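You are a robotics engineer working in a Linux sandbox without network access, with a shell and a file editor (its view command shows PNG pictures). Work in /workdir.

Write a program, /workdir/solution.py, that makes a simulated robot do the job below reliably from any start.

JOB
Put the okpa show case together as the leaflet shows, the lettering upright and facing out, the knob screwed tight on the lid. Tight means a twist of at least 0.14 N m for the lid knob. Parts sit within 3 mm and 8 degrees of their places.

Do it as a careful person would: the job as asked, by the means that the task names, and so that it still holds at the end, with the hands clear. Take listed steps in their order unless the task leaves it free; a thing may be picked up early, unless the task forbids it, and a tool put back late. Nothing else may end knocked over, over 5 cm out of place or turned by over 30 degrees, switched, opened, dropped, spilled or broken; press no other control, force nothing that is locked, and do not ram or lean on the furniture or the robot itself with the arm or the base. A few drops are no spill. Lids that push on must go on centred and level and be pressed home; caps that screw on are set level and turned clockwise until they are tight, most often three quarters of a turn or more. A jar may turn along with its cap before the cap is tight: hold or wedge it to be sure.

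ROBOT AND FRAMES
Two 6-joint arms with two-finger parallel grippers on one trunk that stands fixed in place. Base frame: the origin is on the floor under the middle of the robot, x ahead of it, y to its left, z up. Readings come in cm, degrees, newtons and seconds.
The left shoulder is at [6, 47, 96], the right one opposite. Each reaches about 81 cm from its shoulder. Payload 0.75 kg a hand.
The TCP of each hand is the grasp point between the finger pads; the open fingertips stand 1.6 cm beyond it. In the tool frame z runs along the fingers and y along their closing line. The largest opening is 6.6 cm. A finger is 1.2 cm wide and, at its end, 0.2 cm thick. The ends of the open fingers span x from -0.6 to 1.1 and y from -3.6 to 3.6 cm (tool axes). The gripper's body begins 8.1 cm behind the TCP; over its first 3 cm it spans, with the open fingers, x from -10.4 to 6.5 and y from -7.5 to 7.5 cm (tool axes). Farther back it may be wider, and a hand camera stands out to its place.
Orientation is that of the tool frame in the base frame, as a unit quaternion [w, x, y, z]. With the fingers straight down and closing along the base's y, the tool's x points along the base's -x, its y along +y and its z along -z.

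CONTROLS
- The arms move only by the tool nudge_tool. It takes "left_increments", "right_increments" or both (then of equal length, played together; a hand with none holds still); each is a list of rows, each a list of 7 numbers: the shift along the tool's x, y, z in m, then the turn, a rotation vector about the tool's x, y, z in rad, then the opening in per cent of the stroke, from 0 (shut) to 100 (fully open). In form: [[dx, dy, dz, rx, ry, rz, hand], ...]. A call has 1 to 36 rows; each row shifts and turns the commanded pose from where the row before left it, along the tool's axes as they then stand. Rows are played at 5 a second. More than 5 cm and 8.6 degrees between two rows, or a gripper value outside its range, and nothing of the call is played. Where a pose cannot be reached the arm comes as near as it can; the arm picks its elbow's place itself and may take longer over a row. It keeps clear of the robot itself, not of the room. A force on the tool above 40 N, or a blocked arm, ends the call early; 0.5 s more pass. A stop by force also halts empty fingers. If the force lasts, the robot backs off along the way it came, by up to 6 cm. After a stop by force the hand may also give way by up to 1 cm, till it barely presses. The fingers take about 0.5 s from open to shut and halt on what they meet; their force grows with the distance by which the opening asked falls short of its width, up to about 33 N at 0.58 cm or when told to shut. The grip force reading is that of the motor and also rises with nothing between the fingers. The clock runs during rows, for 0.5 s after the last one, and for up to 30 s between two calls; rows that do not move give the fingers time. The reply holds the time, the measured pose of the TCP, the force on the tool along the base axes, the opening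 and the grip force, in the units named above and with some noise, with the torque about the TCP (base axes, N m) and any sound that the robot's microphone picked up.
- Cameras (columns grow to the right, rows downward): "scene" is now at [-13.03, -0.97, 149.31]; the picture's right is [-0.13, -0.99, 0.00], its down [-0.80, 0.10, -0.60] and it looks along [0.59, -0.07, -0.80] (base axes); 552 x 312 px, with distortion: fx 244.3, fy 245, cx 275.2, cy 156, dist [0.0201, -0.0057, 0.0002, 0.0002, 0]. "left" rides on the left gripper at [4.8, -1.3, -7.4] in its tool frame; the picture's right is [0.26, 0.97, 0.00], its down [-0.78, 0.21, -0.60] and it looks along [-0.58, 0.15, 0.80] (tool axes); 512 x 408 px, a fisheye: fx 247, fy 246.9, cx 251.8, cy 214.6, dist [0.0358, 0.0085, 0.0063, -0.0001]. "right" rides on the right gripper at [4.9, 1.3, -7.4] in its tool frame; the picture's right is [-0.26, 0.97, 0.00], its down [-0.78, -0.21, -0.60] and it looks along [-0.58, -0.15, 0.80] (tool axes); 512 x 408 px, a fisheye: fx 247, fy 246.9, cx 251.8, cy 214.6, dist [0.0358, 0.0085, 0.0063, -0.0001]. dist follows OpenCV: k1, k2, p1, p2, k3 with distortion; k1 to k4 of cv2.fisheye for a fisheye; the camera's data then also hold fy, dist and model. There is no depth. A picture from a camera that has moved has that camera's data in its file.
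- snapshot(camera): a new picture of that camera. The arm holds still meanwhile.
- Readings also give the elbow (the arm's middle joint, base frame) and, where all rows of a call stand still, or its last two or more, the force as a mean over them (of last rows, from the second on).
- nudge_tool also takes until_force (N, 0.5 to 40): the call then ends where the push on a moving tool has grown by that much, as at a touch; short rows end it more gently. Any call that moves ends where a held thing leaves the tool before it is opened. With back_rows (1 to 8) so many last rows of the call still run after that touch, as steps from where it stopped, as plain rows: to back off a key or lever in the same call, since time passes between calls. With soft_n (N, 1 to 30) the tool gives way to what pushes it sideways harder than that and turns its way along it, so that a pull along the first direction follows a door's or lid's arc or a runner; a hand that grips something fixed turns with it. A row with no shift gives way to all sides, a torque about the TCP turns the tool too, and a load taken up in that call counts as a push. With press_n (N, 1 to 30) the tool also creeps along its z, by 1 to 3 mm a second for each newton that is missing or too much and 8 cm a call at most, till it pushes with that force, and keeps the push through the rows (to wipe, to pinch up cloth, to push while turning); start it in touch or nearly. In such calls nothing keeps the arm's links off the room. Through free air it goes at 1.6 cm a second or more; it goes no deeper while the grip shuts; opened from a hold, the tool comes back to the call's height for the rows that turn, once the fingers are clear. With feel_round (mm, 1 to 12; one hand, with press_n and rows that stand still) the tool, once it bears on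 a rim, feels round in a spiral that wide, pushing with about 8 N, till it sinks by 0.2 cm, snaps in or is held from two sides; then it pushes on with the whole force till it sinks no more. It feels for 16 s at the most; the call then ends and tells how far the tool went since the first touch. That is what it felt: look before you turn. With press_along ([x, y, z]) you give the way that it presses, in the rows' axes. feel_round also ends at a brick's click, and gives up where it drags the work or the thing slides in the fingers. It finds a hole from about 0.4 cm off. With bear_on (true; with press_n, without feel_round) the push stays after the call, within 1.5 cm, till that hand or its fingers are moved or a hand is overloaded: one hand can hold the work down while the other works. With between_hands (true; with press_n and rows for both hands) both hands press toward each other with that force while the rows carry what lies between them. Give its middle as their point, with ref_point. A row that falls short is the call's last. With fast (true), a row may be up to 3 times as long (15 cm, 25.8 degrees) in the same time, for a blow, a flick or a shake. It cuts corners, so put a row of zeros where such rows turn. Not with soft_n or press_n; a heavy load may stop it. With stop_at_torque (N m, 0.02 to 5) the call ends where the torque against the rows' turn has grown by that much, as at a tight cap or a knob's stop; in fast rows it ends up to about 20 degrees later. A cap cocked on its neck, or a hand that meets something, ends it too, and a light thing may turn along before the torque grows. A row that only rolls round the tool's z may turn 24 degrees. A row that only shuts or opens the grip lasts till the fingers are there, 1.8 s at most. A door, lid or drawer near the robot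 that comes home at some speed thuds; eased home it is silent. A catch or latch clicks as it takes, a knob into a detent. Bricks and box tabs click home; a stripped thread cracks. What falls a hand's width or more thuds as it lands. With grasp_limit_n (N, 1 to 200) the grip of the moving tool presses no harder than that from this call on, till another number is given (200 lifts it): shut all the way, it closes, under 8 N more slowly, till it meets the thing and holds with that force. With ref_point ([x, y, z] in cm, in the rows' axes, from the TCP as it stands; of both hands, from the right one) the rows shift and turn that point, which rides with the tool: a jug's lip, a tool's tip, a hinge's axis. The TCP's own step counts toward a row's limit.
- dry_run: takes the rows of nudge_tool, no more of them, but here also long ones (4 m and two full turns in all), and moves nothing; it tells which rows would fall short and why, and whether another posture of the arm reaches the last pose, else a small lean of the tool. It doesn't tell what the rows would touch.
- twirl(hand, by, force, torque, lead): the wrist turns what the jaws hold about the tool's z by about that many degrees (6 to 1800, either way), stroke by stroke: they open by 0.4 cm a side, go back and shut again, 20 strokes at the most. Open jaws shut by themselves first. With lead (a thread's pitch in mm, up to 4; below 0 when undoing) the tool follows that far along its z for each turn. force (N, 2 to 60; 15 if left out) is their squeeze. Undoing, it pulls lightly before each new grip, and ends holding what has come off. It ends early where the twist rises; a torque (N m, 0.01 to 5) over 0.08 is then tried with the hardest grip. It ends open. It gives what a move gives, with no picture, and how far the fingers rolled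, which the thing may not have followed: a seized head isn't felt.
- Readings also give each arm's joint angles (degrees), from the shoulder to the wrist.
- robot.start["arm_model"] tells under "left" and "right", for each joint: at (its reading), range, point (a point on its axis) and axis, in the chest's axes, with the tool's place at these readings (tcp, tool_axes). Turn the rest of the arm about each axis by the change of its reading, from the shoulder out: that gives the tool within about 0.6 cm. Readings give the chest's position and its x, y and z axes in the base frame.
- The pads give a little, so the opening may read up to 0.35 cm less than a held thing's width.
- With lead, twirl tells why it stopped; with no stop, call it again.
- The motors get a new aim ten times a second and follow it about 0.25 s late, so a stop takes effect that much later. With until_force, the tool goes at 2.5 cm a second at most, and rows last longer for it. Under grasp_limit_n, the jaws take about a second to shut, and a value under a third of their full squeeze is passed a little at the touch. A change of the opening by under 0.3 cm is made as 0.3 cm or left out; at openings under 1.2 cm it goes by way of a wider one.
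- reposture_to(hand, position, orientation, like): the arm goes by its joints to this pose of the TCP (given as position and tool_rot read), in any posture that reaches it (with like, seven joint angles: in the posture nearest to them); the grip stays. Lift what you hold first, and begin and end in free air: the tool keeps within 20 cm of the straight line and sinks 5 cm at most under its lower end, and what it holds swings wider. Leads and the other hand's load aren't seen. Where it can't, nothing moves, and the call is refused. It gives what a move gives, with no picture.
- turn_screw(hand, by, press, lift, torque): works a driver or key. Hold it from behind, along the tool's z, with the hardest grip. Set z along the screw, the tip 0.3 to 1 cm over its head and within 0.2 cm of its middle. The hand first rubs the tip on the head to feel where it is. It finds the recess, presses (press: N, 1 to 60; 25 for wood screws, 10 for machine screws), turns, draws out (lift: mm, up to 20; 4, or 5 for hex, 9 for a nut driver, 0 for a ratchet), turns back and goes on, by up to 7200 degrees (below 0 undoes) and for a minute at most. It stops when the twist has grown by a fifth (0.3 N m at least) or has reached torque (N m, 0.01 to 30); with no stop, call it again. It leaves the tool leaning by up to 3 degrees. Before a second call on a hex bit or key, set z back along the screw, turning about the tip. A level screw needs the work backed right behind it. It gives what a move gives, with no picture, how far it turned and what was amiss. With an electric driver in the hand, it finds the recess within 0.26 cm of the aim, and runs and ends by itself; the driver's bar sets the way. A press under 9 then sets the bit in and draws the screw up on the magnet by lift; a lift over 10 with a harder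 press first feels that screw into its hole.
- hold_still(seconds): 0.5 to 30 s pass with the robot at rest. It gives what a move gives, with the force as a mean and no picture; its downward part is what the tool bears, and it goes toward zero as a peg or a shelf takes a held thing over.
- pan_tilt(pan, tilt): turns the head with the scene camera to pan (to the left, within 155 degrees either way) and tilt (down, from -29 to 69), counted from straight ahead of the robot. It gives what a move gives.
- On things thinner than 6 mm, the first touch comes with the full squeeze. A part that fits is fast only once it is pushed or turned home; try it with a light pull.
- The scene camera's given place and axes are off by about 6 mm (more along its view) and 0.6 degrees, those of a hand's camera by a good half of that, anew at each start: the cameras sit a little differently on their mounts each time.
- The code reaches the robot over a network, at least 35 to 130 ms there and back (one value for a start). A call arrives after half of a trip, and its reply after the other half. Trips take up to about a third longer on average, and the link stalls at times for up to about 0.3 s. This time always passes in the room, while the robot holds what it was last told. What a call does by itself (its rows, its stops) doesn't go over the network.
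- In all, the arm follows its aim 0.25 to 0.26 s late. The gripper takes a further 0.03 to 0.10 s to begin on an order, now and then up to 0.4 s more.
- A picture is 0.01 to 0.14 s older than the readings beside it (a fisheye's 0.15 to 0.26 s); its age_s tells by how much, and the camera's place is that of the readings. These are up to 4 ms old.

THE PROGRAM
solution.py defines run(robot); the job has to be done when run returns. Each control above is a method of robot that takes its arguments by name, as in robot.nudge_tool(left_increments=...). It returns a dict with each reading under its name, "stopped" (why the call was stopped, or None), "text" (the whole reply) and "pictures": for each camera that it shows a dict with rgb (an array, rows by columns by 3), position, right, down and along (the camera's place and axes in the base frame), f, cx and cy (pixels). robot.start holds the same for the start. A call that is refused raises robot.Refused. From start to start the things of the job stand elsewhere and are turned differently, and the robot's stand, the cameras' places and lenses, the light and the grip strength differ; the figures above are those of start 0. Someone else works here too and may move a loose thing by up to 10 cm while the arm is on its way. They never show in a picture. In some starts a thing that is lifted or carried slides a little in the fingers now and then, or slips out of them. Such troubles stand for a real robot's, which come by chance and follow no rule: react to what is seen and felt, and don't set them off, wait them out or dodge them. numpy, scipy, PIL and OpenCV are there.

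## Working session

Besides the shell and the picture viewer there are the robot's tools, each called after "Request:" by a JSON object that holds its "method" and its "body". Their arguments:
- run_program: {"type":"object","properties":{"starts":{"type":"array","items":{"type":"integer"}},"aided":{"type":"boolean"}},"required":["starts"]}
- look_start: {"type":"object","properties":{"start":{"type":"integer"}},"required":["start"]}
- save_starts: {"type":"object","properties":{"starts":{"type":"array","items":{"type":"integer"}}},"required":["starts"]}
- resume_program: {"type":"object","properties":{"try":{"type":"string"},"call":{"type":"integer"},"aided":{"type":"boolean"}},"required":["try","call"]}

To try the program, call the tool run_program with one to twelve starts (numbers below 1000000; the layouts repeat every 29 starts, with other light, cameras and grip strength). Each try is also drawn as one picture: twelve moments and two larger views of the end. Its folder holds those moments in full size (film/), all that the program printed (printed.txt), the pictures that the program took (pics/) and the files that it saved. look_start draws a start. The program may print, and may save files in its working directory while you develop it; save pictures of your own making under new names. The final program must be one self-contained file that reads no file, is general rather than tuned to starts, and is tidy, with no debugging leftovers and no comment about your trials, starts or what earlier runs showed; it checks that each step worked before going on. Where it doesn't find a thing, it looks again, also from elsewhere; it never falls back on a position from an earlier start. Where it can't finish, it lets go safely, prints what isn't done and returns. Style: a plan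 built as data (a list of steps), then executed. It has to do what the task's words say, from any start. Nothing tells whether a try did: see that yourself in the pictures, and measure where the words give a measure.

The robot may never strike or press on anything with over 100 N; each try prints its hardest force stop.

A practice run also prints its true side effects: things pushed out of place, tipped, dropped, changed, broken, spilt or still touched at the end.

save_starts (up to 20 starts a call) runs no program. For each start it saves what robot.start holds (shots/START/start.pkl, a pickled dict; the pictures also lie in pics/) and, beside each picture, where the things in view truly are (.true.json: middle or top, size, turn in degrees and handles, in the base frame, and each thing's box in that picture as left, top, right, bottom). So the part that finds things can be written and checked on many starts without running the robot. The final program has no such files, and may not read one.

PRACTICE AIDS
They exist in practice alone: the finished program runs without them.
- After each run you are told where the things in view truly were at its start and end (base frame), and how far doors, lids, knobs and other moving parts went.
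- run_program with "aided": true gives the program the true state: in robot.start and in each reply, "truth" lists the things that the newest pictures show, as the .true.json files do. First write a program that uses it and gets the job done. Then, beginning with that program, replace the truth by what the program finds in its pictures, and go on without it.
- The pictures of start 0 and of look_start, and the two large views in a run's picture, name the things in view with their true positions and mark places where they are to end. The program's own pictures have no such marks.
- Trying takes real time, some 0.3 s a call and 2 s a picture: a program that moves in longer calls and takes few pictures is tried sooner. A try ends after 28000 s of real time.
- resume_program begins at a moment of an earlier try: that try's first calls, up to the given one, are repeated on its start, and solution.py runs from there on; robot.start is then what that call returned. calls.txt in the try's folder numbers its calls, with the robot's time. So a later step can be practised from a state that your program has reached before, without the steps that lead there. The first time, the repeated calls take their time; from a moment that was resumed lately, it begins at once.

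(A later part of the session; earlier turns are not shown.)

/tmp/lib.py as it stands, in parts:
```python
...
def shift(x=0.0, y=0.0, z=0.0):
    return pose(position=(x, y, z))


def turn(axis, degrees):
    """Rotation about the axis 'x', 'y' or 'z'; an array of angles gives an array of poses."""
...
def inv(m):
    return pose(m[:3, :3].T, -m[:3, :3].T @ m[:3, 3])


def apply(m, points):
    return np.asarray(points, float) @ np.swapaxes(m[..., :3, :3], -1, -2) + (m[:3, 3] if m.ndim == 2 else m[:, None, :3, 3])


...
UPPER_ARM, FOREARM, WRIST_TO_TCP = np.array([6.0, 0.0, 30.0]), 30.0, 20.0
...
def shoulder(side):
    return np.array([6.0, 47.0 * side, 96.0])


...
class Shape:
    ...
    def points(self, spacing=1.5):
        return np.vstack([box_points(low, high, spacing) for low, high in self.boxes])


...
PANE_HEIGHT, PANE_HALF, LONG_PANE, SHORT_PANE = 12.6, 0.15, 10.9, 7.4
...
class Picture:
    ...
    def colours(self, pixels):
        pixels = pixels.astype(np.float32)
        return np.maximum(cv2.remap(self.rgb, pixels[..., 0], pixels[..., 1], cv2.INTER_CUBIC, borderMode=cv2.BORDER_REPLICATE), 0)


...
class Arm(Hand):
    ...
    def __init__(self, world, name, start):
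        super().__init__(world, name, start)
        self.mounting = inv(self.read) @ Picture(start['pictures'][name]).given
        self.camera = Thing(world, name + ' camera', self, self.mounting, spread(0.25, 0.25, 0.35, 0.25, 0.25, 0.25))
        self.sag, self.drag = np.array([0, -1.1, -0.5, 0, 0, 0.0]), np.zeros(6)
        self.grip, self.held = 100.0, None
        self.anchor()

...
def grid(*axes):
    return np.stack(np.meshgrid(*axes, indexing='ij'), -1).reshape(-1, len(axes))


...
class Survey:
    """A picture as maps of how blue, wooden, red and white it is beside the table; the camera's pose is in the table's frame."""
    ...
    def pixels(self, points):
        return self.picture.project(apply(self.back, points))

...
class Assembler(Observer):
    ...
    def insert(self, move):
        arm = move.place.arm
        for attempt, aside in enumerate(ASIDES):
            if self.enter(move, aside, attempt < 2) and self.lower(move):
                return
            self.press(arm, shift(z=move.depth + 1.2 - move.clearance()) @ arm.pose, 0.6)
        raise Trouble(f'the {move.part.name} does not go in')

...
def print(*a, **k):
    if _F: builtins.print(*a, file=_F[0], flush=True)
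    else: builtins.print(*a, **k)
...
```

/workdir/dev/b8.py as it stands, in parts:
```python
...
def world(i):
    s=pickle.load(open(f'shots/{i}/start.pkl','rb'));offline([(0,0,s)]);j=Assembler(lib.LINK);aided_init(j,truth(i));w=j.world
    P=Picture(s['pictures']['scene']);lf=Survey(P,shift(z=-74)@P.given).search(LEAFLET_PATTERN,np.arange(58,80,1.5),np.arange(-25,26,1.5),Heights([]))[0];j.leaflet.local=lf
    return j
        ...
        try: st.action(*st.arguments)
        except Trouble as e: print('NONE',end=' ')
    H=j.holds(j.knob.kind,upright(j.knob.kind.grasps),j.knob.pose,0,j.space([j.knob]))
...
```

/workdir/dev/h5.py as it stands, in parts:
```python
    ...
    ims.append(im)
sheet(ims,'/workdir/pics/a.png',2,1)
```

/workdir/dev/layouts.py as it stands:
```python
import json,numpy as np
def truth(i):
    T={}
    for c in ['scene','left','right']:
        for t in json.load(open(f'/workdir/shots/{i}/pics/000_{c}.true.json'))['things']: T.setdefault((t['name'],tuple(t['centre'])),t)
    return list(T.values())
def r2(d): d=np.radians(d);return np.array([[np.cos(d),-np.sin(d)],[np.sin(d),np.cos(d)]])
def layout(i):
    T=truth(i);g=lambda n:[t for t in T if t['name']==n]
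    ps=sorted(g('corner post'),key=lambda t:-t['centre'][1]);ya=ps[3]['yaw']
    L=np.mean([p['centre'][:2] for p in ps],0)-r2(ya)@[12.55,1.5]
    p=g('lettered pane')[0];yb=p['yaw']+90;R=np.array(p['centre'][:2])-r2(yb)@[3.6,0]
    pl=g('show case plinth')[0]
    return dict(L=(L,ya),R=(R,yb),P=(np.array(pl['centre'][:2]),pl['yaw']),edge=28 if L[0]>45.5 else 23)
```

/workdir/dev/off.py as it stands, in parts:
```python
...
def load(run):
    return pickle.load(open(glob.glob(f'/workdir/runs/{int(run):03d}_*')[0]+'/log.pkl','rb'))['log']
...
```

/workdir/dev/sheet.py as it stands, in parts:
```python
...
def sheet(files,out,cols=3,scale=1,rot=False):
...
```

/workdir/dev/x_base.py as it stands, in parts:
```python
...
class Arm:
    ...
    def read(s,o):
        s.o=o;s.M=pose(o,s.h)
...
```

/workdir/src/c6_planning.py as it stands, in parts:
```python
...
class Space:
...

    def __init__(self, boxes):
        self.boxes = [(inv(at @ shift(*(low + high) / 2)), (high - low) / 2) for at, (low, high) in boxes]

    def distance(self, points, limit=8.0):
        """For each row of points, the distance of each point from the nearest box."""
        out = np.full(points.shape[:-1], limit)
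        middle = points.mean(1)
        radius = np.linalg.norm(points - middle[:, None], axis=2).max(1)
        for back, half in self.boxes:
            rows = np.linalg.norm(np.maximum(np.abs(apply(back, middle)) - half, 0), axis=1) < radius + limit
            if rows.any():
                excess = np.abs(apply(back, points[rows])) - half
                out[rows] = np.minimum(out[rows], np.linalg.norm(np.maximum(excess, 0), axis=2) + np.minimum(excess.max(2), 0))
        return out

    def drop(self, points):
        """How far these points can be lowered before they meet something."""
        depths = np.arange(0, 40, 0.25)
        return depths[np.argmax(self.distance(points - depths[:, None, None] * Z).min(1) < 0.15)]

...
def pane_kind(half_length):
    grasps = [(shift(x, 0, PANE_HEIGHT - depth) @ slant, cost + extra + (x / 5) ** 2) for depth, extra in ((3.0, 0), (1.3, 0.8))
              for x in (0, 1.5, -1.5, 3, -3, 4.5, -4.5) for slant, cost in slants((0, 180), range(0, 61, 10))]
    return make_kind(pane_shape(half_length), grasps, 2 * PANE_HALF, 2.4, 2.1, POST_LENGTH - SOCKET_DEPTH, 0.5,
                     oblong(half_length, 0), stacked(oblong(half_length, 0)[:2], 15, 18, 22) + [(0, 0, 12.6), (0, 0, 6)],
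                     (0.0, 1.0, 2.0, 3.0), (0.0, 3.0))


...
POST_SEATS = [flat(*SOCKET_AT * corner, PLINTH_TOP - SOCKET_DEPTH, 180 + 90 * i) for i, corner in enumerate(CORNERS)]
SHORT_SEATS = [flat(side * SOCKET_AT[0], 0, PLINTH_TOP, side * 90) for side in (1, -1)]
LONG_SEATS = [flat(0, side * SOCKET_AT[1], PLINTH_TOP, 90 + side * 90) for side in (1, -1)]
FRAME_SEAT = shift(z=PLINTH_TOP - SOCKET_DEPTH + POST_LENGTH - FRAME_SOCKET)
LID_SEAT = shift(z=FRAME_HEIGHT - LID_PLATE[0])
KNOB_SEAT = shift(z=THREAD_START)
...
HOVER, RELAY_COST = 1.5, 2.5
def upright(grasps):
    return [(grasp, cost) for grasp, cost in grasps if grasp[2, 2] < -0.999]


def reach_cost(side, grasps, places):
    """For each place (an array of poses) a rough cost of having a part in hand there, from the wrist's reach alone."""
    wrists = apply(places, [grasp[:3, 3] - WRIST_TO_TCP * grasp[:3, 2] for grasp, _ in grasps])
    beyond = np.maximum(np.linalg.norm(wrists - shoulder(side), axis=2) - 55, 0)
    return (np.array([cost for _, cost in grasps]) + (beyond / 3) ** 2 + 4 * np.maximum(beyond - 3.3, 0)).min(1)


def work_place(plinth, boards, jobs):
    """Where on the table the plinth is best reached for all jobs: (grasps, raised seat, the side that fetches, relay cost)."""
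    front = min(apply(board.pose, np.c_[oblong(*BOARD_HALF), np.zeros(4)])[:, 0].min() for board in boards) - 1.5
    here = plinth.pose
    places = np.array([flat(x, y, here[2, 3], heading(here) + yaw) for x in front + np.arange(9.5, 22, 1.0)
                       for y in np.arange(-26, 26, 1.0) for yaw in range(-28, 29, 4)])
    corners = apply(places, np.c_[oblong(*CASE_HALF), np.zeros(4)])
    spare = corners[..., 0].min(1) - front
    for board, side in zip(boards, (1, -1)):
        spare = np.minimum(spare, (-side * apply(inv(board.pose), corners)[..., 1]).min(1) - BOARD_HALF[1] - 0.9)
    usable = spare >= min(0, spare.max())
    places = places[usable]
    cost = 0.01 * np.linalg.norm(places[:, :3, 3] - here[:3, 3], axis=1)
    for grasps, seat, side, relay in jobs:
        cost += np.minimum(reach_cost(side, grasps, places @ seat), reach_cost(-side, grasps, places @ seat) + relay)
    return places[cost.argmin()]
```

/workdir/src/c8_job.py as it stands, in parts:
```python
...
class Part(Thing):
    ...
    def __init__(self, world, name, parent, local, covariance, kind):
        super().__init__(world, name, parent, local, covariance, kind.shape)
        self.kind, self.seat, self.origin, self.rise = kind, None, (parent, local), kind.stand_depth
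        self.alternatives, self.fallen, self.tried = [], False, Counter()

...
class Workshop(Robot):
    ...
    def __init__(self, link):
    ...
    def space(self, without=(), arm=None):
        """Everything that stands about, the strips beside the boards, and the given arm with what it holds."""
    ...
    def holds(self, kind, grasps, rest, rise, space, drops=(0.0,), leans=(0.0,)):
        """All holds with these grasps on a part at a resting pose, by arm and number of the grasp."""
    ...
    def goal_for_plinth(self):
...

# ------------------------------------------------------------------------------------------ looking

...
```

```bash
cd /workdir && grep -n "def post_kind" -A22 src_v1/c6_planning.py; grep -n "def goal_for_plinth\|work_place" -A14 src_v1/c8_job.py | head -60; grep -h "pane  *cost" runs/012_*/dev.txt | cut -c1-150 | head -40
```

```text
145:def post_kind():
146-    grasps = [(shift(z=height) @ slant, cost + extra) for height, extra in ((13.5, 0.1), (11.0, 0), (8.0, 0.2))
147-              for slant, cost in slants((0, 90, 180, 270), range(0, 71, 10))]
148-    return make_kind(post_shape(), grasps, 2 * POST_HALF, 3.8, RACK_TOP - BOARD_TOP, SOCKET_DEPTH, 0.5, oblong(0.8, 0.8),
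149-                     stacked(oblong(1.3, 1.3), SOCKET_DEPTH + 0.1, 4.5, 10))
150-
151-
152-def pane_kind(half_length):
153-    grasps = [(shift(x, 0, PANE_HEIGHT - 1.3) @ slant, cost + (x / 5) ** 2) for x in (0, 1.5, -1.5, 3, -3, 4.5, -4.5)
154-              for slant, cost in slants((0, 180), range(0, 61, 10))]
155-    return make_kind(pane_shape(half_length), grasps, 2 * PANE_HALF, 2.4, 2.1, POST_LENGTH - SOCKET_DEPTH, 0.5,
156-                     oblong(half_length, 0), stacked(oblong(half_length, 0)[:2], 15, 18, 22) + [(0, 0, 12.6)],
157-                     (0.0, 1.0, 2.0, 3.0), (0.0, 3.0))
158-
159-
160-def down_to(height, slant, aside=0.0):
161-    """A grasp on an upright axis with the fingertips just across it and their lowest point at this height."""
162-    sine = np.linalg.norm(slant[:2, 2])
163-    tool = slant @ shift(-max(aside, 0.6 * sine), 0, sine - 1.56)
164-    return shift(z=height - apply(tool, finger_corners(0, 1)[:4])[:, 2].min()) @ tool
165-
166-
167-def frame_kind():
113:    def goal_for_plinth(self):
114-        def raised(seat, kind):
115-            return shift(z=kind.seat_depth + HOVER) @ seat
116-
117-        lid_seat = FRAME_SEAT @ LID_SEAT
118-        jobs = [(post.kind.grasps, raised(seat, post.kind), 1, RELAY_COST) for post, seat in zip(self.posts, POST_SEATS)]
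119-        jobs += [(pane.kind.grasps, raised(seat, pane.kind), -1, RELAY_COST)
120-                 for pane, seat in zip(self.short_panes + [self.plain, self.lettered], SHORT_SEATS + LONG_SEATS)]
121-        jobs += [(self.frame.kind.grasps, raised(FRAME_SEAT, self.frame.kind), 1, np.inf),
122-                 ([(grasp, 2 * cost) for grasp, cost in self.lid.kind.grasps], raised(lid_seat, self.lid.kind), -1, np.inf),
123-                 (upright(self.knob.kind.grasps)[:1], raised(lid_seat @ KNOB_SEAT, self.knob.kind), 1, 0.7)]
124:        return work_place(self.plinth, self.boards, jobs + 2 * jobs[-1:])
125-
126-
short pane    cost 5.6 seat [-11.5   0. ] | r tilt 20^ at [ 4.5  0.  11.3] c0.4 => l tilt 40 at [-1.5  0.  11.3] c0.8 drop 2 via [ 37.  -9. -60.]
short pane    cost 0.9 seat [11.5  0. ] | r tilt 20 at [ 1.5  0.  11.3] c0.5 c0.0 d0
plain pane    cost 4.2 seat [ 0. -8.] | r tilt 40 at [ 4.5  0.  11.3] c0.0 => l tilt 20^ at [-1.5  0.  11.3] c0.0 via [  37.    9. -120.]
lettered pane cost 0.4 seat [0. 8.] | r tilt 20 at [-1.5  0.  11.3] c0.0 c0.1 d0
short pane    cost 5.5 seat [-11.5   0. ] | r tilt 20^ at [ 3.   0.  11.3] c0.5 => l tilt 40 at [-3.   0.  11.3] c0.6 via [ 30.  -9. -60.]
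short pane    cost 0.7 seat [11.5  0. ] | r tilt 10 at [ 0.   0.  11.3] c0.6 c0.0 d0
plain pane    cost 1.9 seat [0. 8.] | r tilt 40^ at [ 3.   0.  11.3] c0.0 c0.2 d0
lettered pane cost 0.3 seat [ 0. -8.] | r tilt 20 at [ 0.   0.  11.3] c0.0 c0.1 d0
short pane    cost 1.9 seat [11.5  0. ] | r tilt 20^ at [ 3.   0.  11.3] c0.6 c0.4 d0
short pane    cost 0.6 seat [-11.5   0. ] | r tilt 0 at [ 0.   0.  11.3] c0.6 c0.0 d0
plain pane    cost 1.0 seat [0. 8.] | r tilt 30 at [ 0.   0.  11.3] c0.0 c0.4 d0
lettered pane cost 0.0 seat [ 0. -8.] | r tilt 0 at [ 0.   0.  11.3] c0.0 c0.0 d0
short pane    cost 1.6 seat [-11.5   0. ] | r tilt 20^ at [-1.5  0.  11.3] c0.5 c0.4 d0
short pane    cost 0.2 seat [11.5  0. ] | r tilt 0 at [ 0.   0.  11.3] c0.2 c0.0 d0
plain pane    cost 0.7 seat [ 0. -8.] | r tilt 20 at [ 1.5  0.  11.3] c0.0 c0.4 d0
lettered pane cost 0.0 seat [0. 8.] | r tilt 0 at [ 0.   0.  11.3] c0.0 c0.0 d0
short pane    cost 8.7 seat [11.5  0. ] | r tilt 0 at [-4.5  0.  11.3] c0.6 => l tilt 60^ at [ 4.5  0.  11.3] c1.8 drop 3 via [30. -9. 80.]
short pane    cost 0.8 seat [-11.5   0. ] | r tilt 0 at [ 1.5  0.  11.3] c0.7 c0.0 d0
plain pane    cost 2.1 seat [0. 8.] | r tilt 40^ at [ 3.   0.  11.3] c0.1 c0.3 d0
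lettered pane cost 0.0 seat [ 0. -8.] | r tilt 0 at [ 0.   0.  11.3] c0.0 c0.0 d0
short pane    cost 5.5 seat [-11.5   0. ] | r tilt 20^ at [-3.   0.  11.3] c0.5 => l tilt 40 at [ 3.   0.  11.3] c0.6 via [ 30.  -9. 100.]
short pane    cost 0.3 seat [11.5  0. ] | r tilt 0 at [ 0.   0.  11.3] c0.3 c0.0 d0
plain pane    cost 1.2 seat [0. 8.] | r tilt 30^ at [ 1.5  0.  11.3] c0.1 c0.1 d0
lettered pane cost 0.0 seat [ 0. -8.] | r tilt 0 at [ 0.   0.  11.3] c0.0 c0.0 d0
short pane    cost 5.8 seat [-11.5   0. ] | r tilt 20^ at [ 4.5  0.  11.3] c0.6 => l tilt 40 at [-1.5  0.  11.3] c0.8 drop 1 via [ 37.  -9. -60.]
short pane    cost 0.8 seat [11.5  0. ] | r tilt 20 at [ 1.5  0.  11.3] c0.4 c0.0 d0
plain pane    cost 4.2 seat [ 0. -8.] | r tilt 40 at [ 4.5  0.  11.3] c0.0 => l tilt 20^ at [-1.5  0.  11.3] c0.0 via [  30.    9. -120.]
lettered pane cost 0.8 seat [0. 8.] | r tilt 30 at [ 1.5  0.  11.3] c0.0 c0.1 d0
```

```bash
cd /workdir && export OMP_NUM_THREADS=1 && python3 - <<'EOF'
import re
p='src/c6_planning.py';s=open(p).read()
old=s[s.index("    def __init__(self, boxes):\n        self.boxes = [(inv(at @ shift"):s.index("    def drop(self, points):")]
new='''    def __init__(self, boxes):
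        self.backs = np.array([inv(at @ shift(*(low + high) / 2)) for at, (low, high) in boxes]).reshape(-1, 4, 4)
        self.halves = np.array([(high - low) / 2 for _, (low, high) in boxes]).reshape(-1, 3)

    def distance(self, points, limit=5.0):
        """For each row of points, the distance of each point from the nearest box."""
        out = np.full(points.shape[:-1], limit)
        middle = points.mean(1)
        radius = np.linalg.norm(points - middle[:, None], axis=2).max(1)
        near = np.linalg.norm(np.maximum(np.abs(apply(self.backs, middle)) - self.halves[:, None], 0), axis=2) < radius + limit
        for back, half, rows in itertools.compress(zip(self.backs, self.halves, near), near.any(1)):
            x, y, z = np.moveaxis(np.abs(apply(back, points[rows])) - half, -1, 0)
            outside = np.sqrt(np.maximum(x, 0) ** 2 + np.maximum(y, 0) ** 2 + np.maximum(z, 0) ** 2)
            out[rows] = np.minimum(out[rows], outside + np.minimum(np.maximum(np.maximum(x, y), z), 0))
        return out

'''
s=s.replace(old,new)
s=s.replace("for depth, extra in ((3.0, 0), (1.3, 0.8))","for depth, extra in ((3.0, 0), (2.2, 0.3), (1.3, 0.8))")
s=s.replace("grasps, 2 * PANE_HALF, 2.4, 2.1,","grasps, 2 * PANE_HALF, 1.9, 2.1,")
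old=s[s.index("def reach_cost(side, grasps, places):"):s.index("def work_place(")]
new='''def reach_cost(side, grasps, places):
    """For each place (an array of poses) a rough cost of having a part in hand there, from the wrist's reach alone."""
    wrists = apply(places, [grasp[:3, 3] - WRIST_TO_TCP * grasp[:3, 2] for grasp, _ in grasps])
    beyond = np.maximum(np.linalg.norm(wrists - shoulder(side), axis=2) - 55, 0)
    return (np.array([cost for _, cost in grasps]) + (beyond / 3) ** 2 + 4 * np.maximum(beyond - 3.3, 0)).min(1)


'''
s=s.replace(old,new)
s=s.replace('''"""Where on the table the plinth is best reached for all jobs: (grasps, raised seat, the side that fetches, relay cost)."""''',
 '''"""Where on the table the plinth is best reached for all jobs; a job is a list of ways (side, grasps, raised seat, cost)."""''')
s=s.replace('''    for grasps, seat, side, relay in jobs:
        cost += np.minimum(reach_cost(side, grasps, places @ seat), reach_cost(-side, grasps, places @ seat) + relay)
''','''    for ways in jobs:
        cost += np.min([reach_cost(side, grasps, places @ seat) + extra for side, grasps, seat, extra in ways if grasps], 0)
''')
open(p,'w').write(s)
p='src/c8_job.py';s=open(p).read()
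old=s[s.index("    def goal_for_plinth(self):"):s.index("# ------------------------------------------------------------------------------------------ looking")]
new='''    def goal_for_plinth(self):
        """Each part goes in best by the arm that fetches it; the panes' rack leaves only some of their grasps free."""
        def job(part, seat, side, relay, direct=None, turns=(0,)):
            seat, steep = shift(z=part.kind.seat_depth + HOVER) @ seat, [way for way in part.kind.grasps if way[0][2, 2] < -0.6]
            return [(side, steep if direct is None else direct, seat @ turn('z', angle), 0) for angle in turns] + [(-side, steep, seat, relay)]

        def free(pane):
            picks = self.holds(pane.kind, pane.kind.grasps, pane.pose, pane.rise + 1, self.space([pane]))
            return [pane.kind.grasps[i] for arm, i in picks if arm is self.right]

        lid_seat, knob, short = FRAME_SEAT @ LID_SEAT, self.knob, self.short_panes[0]
        jobs = [job(post, seat, 1, RELAY_COST) for post, seat in zip(self.posts, POST_SEATS)]
        jobs += [job(short, seat, -1, 2 * RELAY_COST, free(short), (0, 180)) for seat in SHORT_SEATS]
        jobs += [job(self.plain, seat, -1, RELAY_COST) for seat in LONG_SEATS]
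        jobs += [job(self.frame, FRAME_SEAT, 1, np.inf), job(self.lid, lid_seat, -1, np.inf)]
        from_above = upright(knob.kind.grasps)[:1]
        jobs += 3 * [[(side, from_above, shift(z=2) @ lid_seat @ KNOB_SEAT, extra) for side, extra in ((1, 0), (-1, 0.7))]]
        return work_place(self.plinth, self.boards, jobs)


'''
s=s.replace(old,new)
open(p,'w').write(s)
EOF
sed -i "s/print('NONE',end=' ')/print('NONE',str(e)[:40],end=' ')/" dev/b8.py
(timeout 570 python3 dev/b8.py 8 0 1 2 3 4 5 6 7 9 10 11 12 13 14 > /tmp/p1.txt 2>&1 &) ; sleep 2; timeout 570 python3 dev/b8.py 15 16 17 18 19 20 21 22 23 24 25 26 27 28 > /tmp/p2.txt 2>&1; cat /tmp/p1.txt /tmp/p2.txt
```

```text
== 8 [69.7  5.5 -3.5] [ 42.39 -10.   180.  ] p7.8R p2.1 p2.1 p0.2 s3.4! s0.6 p0.8 l0.0 t1.4 l0.0 NONE no way to bring the knob to its place screw {'l': 99.0, 'r': 99.0}  t 45
== 0 [ 73.8   3.2 -12. ] [ 39.54   4.   -93.  ] p3.0 p0.3 p0.0 p0.0 s5.4R s0.7 p3.5 l0.4 t0.5 l0.3 k0.5 screw {'l': 0.1, 'r': 99.0}  t 80
== 1 [67.7 -2.3 16.8] [  36.71   -7.   -180.  ] p5.7R p0.9 p0.9 p0.0 s1.7 s0.6 p0.7 l0.0 t0.6 l0.0 k1.0 screw {'l': 99.0, 'r': 0.0}  t 55
== 2 [61.5  4.8  0.6] [35.5  5.  89. ] p0.7 p0.1 p0.0 p0.0 s5.4R s0.6 p1.4 l0.2 t0.5 l0.2 k0.5 screw {'l': 0.1, 'r': 99.0}  t 85
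== 3 [ 67.2 -14.5  -0.9] [  37.67   -9.   -180.  ] p5.1R p1.4 p1.2 p0.1 s1.6 s0.6 p0.6 l0.0 t0.9 l0.0 k1.4 screw {'l': 99.0, 'r': 0.0}  t 54
== 4 [ 68.8  22.  -11.5] [ 37.99   7.   -93.  ] p1.0 p0.0 p0.0 p0.0 s5.4R s0.7 p3.5 l0.7 t0.5 l0.6 k0.5 screw {'l': 0.1, 'r': 99.0}  t 72
== 5 [ 71.1  -3.7 -12.3] [41.7  5.   0. ] p2.9 p0.1 p0.0 p0.1 s6.3R s1.4 p4.4R l0.6 t0.5 l0.6 k0.5 screw {'l': 0.2, 'r': 99.0}  t 79
== 6 [ 76.   -1.5 -24.4] [ 40.5  -7.  -91. ] p5.3R p5.0 p0.8 p0.1 s5.4R s0.6 p0.8 l0.0 t0.9 l0.1 k1.0 screw {'l': 99.0, 'r': 1.6}  t 95
== 15 [66.8 -5.7  9.1] [38.55 -8.    0.  ] p7.4R p0.7 p0.7 p0.1 s2.2! s0.6 p0.7 l0.0 t0.9 l0.0 k1.2 screw {'l': 99.0, 'r': 0.0}  t 51
== 16 [67.  16.7 -4.7] [38.5  7.   2. ] p0.9 p0.0 p0.0 p0.0 s5.4R s1.4 p4.4R l0.6 t0.5 l0.6 k0.5 screw {'l': 0.1, 'r': 99.0}  t 104
== 17 [74.5  0.5 20. ] [42.04 10.    3.  ] p2.0 p0.3 p0.0 p0.1 s5.4R s2.2! p5.4R l1.4 t0.5 l1.0 k1.4 screw {'l': 0.1, 'r': 99.0}  t 75
== 18 [ 66.8 -14.    0. ] [ 41.57  -9.   179.  ] p5.5R p1.7 p2.1 p0.5 s2.9! s0.6 p1.0 l0.0 t1.2 l0.0 k1.4 screw {'l': 99.0, 'r': 0.3}  t 46
== 19 [76.   3.3 -9.1] [  43.56    9.   -178.  ] p3.3 p0.1 p0.0 p0.1 s6.2R s2.2! p4.4R l1.5 t0.5 l1.0 k1.3 screw {'l': 4.5, 'r': 99.0}  t 77
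== 20 [69.5 10.2 -6.5] [41.58  6.    2.  ] p2.3 p0.1 p0.0 p0.1 s6.1R s1.5 p4.5R l0.7 t0.5 l0.6 k0.5 screw {'l': 0.0, 'r': 99.0}  t 81
== 21 [68.5  8.3  4.1] [  43.4   -7.  -180. ] p6.2R p2.0 p2.2 p0.2 NONE no way to bring the short pane to its pl NONE no way to bring the short pane to its pl p2.6 l0.6 t1.0 l0.1 k1.3 screw {'l': 99.0, 'r': 0.1}  t 44
== 22 [ 71.2 -20.5   1.1] [ 41.27  -9.   179.  ] p6.0R p1.9 p2.1 p0.1 s2.6! s0.6 p1.7 l0.0 t1.1 l0.0 k1.4 screw {'l': 99.0, 'r': 0.2}  t 44
```

```bash
cd /workdir && export OMP_NUM_THREADS=1 && cat > dev/b9.py <<'EOF'
import sys,time;sys.path.insert(0,'/workdir/dev')
from layouts import *
for i in range(29):
    l=layout(i);L,ya=l['L'];R,yb=l['R'];P,yp=l['P'];T=truth(i);g=lambda n:[t for t in T if t['name']==n][0]
    print(i,'L',L.round(1),round(ya),'R',R.round(1),round(yb),'gap %.1f mid %.1f'%(L[1]-R[1]-28,(L[1]+R[1])/2),'P',P,round(yp),l['edge'],'F',g('top frame')['centre'][:2],round(g('top frame')['yaw']),'K',g('lid knob')['centre'][:2])
EOF
python3 dev/b9.py; python3 -c "
import cProfile,pstats,sys,runpy
sys.argv=['dev/b8.py','2']
pr=cProfile.Profile();pr.enable();runpy.run_path('dev/b8.py',run_name='__main__');pr.disable();pstats.Stats(pr).sort_stats('cumtime').print_stats(22)" | cut -c1-130 | tail -27
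```

```text
0 L [48.3 32. ] -3 R [ 48.1 -30.3] 7 gap 34.4 mid 0.8 P [51.9  1.2] -93 28 F [42.8, 32.4] -93 K [56.7, 19.9]
1 L [41.9 22.1] -5 R [ 42.7 -36.3] -3 gap 30.5 mid -7.1 P [39.5 -6.9] -180 23 F [36.4, 22.7] -95 K [36.4, 22.2]
2 L [44.5 34.4] 1 R [ 42.5 -25.5] 0 gap 31.9 mid 4.4 P [37.9  4.2] 85 23 F [39.0, 34.1] -89 K [52.9, 31.9]
3 L [43.7 19.7] 5 R [ 42.6 -37.1] -4 gap 28.9 mid -8.7 P [45.9 -9.6] -176 23 F [38.3, 19.1] -85 K [50.8, 32.5]
4 L [45.9 40.1] -4 R [ 48.3 -26.5] 4 gap 38.5 mid 6.8 P [48.7  7. ] -105 28 F [40.5, 40.4] -94 K [40.5, 39.9]
5 L [45.7 30.3] 0 R [ 47.9 -30.1] -2 gap 32.4 mid 0.1 P [44.5 -0.8] -16 28 F [40.2, 30.2] -90 K [40.2, 29.7]
6 L [49.4 28.5] 1 R [ 47.5 -35.5] 0 gap 36.0 mid -3.5 P [55.2 -4.4] -91 28 F [44.0, 28.4] -89 K [44.0, 27.9]
7 L [48.  30.4] 8 R [ 47.  -31.2] 1 gap 33.6 mid -0.4 P [51.7  2.3] 178 28 F [42.5, 29.7] -82 K [42.6, 29.2]
8 L [48.  26.6] -2 R [ 47.1 -36.1] -3 gap 34.8 mid -4.7 P [49.1 -4.5] 180 28 F [42.3, 30.1] -105 K [64.5, 12.6]
9 L [42.8 39.5] 0 R [ 43.2 -20.6] 2 gap 32.1 mid 9.4 P [46.5  7.9] 174 23 F [37.3, 39.6] -90 K [50.8, 49.3]
10 L [43.7 32.6] 2 R [ 43.4 -29.5] 7 gap 34.1 mid 1.5 P [42.5  1.2] -169 23 F [38.3, 32.4] -88 K [51.1, 40.1]
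11 L [46.8 35.2] 5 R [ 47.3 -26.2] 0 gap 33.4 mid 4.5 P [47.4  4. ] -89 28 F [41.4, 34.8] -85 K [41.4, 34.3]
12 L [42.6 19.7] 2 R [ 42.4 -44.2] -4 gap 35.9 mid -12.3 P [ 41.9 -12.6] -98 23 F [37.2, 19.6] -88 K [58.6, 6.6]
13 L [41.8 35.5] 0 R [ 43.1 -30.4] -6 gap 37.9 mid 2.5 P [47.4  4.2] 81 23 F [36.4, 35.4] -90 K [36.4, 34.9]
14 L [47.8 34.9] -1 R [ 47.6 -24.1] 6 gap 31.0 mid 5.4 P [44.7  8.1] 0 28 F [42.3, 35.1] -91 K [55.1, 30.2]
15 L [43.  26.2] -2 R [ 43.1 -38.2] -1 gap 36.5 mid -6.0 P [40.3 -6.7] -16 23 F [37.6, 26.4] -92 K [55.4, 10.8]
16 L [43.2 35. ] 2 R [ 42.5 -25.5] 0 gap 32.5 mid 4.7 P [40.5  2.4] 14 23 F [37.7, 34.7] -88 K [56.4, 22.0]
17 L [49.4 38.1] -2 R [ 47.4 -28.1] 6 gap 38.2 mid 5.0 P [46.4  4.5] 19 28 F [44.0, 38.4] -92 K [60.6, 22.7]
18 L [47.8 22.1] -1 R [ 47.8 -38.2] -10 gap 32.3 mid -8.0 P [49.2 -6.7] -177 28 F [42.4, 22.1] -91 K [55.0, 11.7]
19 L [48.6 34.6] -2 R [ 47.8 -29.6] -1 gap 36.3 mid 2.5 P [45.2  0.1] 170 28 F [43.2, 34.7] -92 K [55.2, 21.4]
20 L [46.3 31.4] 3 R [ 47.2 -30. ] 2 gap 33.5 mid 0.7 P [44.6  1.2] 22 28 F [40.8, 31.2] -87 K [40.8, 30.7]
21 L [48.3 27.6] 4 R [ 47.5 -31.7] 0 gap 31.3 mid -2.0 P [50.2 -1.8] -164 28 F [42.9, 27.4] -86 K [42.9, 26.9]
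22 L [49.1 26.8] 2 R [ 47.5 -41.5] 10 gap 40.3 mid -7.4 P [45.  -8.6] 163 28 F [43.7, 26.7] -88 K [56.7, 27.2]
23 L [43.8 25.1] 4 R [ 43.2 -33.9] 3 gap 31.0 mid -4.4 P [44.6 -7.4] -178 23 F [38.3, 24.7] -86 K [38.4, 24.2]
24 L [43.3 31.5] 5 R [ 42.6 -29.1] -7 gap 32.6 mid 1.2 P [43.7  1.7] -176 23 F [37.9, 31.2] -85 K [52.2, 24.7]
25 L [44.7 30.6] -2 R [ 42.6 -33.4] 5 gap 36.1 mid -1.4 P [47.2 -2.8] -87 23 F [39.2, 30.9] -92 K [39.2, 30.4]
26 L [49.6 40.3] -1 R [ 48.2 -25.4] 9 gap 37.7 mid 7.5 P [50.5  9.4] -103 28 F [44.2, 40.3] -91 K [44.2, 39.8]
27 L [46.9 30.5] 1 R [ 47.1 -32.9] 7 gap 35.4 mid -1.2 P [49.7 -0.4] -23 28 F [41.4, 30.4] -89 K [41.4, 29.9]
28 L [43.6 25.3] 5 R [ 43.  -36.5] -1 gap 33.8 mid -5.6 P [43.6 -4.2] 14 23 F [38.2, 24.9] -85 K [54.7, 12.8]
   List reduced from 2806 to 22 due to restriction <22>

   ncalls  tottime  percall  cumtime  percall filename:lineno(function)
        1    0.000    0.000  115.106  115.106 <frozen runpy>:269(run_path)
    559/2    0.011    0.000  115.103   57.552 {built-in method builtins.exec}
        1    0.000    0.000  115.101  115.101 <frozen runpy>:91(_run_module_code)
        1    0.000    0.000  115.101  115.101 <frozen runpy>:65(_run_code)
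        1    0.000    0.000  115.101  115.101 dev/b8.py:1(<module>)
       11    0.001    0.000  111.530   10.139 /tmp/lib.py:1844(fit)
       11    0.023    0.002  111.508   10.137 /tmp/lib.py:1831(choose)
       18    0.494    0.027  111.485    6.194 /tmp/lib.py:1424(transfer)
    35892    1.578    0.000   78.972    0.002 /tmp/lib.py:906(hand_room)
    60891   41.501    0.001   74.662    0.001 /tmp/lib.py:889(distance)
      375    0.053    0.000   62.267    0.166 /tmp/lib.py:1093(sharing)
       49    0.092    0.002   50.467    1.030 /tmp/lib.py:1414(holds)
    31529    0.934    0.000   50.375    0.002 /tmp/lib.py:1071(hold)
    24999    0.229    0.000   24.830    0.001 /tmp/lib.py:910(room)
   342882   22.414    0.000   23.174    0.000 /tmp/lib.py:57(apply)
    87850    0.330    0.000   11.336    0.000 /tmp/lib.py:619(posture)
    87850    2.357    0.000    9.409    0.000 /tmp/lib.py:161(inverse)
   745531    8.370    0.000    8.370    0.000 {method 'reduce' of 'numpy.ufunc' objects}
   486916    3.440    0.000    7.136    0.000 /tmp/lib.py:43(turn)
    11663    0.323    0.000    6.413    0.001 /tmp/lib.py:102(between)
    47577    1.317    0.000    5.106    0.000 /tmp/lib.py:65(log)
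```

```bash
cd /workdir && export OMP_NUM_THREADS=1 && cat dev/sheet.py && cat > dev/i1.py <<'EOF'
import sys;sys.path.insert(0,'/workdir/dev')
from off import *
from layouts import layout
ims=[]
for i in range(29):
    s=pickle.load(open(f'shots/{i}/start.pkl','rb'));P=Picture(s['pictures']['scene']);S=Survey(P,shift(z=-74)@P.given)
    xs=np.arange(40,18,-.2);ys=np.arange(45,-45,-.2)
    im=P.colours(S.pixels(grid(xs,ys,[0])).reshape(len(xs),len(ys),2)).clip(0,255).astype(np.uint8)
    for x in (23,28): im[int((40-x)/.2),:12]=(255,0,0)
    cv2.putText(im,str(i),(3,14),0,.5,(255,255,0));ims.append(im)
sheet(ims,'/workdir/pics/a.png',3,1)
EOF
python3 dev/i1.py
```

```text
import sys
from PIL import Image, ImageDraw
def sheet(files,out,cols=3,scale=1,rot=False):
    ims=[Image.open(f).convert('RGB') if isinstance(f,str) else Image.fromarray(f) for f in files]
    w=max(i.width for i in ims);h=max(i.height for i in ims)
    w=int(w*scale);h=int(h*scale)
    W=Image.new('RGB',(w*cols,h*((len(ims)+cols-1)//cols)))
    for j,im in enumerate(ims):
        if rot: im=im.rotate(180)
        im=im.resize((int(im.width*scale),int(im.height*scale)),Image.LANCZOS)
        if isinstance(files[j],str): ImageDraw.Draw(im).text((3,3),files[j].split('/')[-1],fill=(255,255,0))
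        W.paste(im,((j%cols)*w,(j//cols)*h))
    W.save(out)
if __name__=='__main__':
    out=sys.argv[1];cols=int(sys.argv[2]);scale=float(sys.argv[3]);rot=int(sys.argv[4])
    sheet(sys.argv[5:],out,cols,scale,rot)
```

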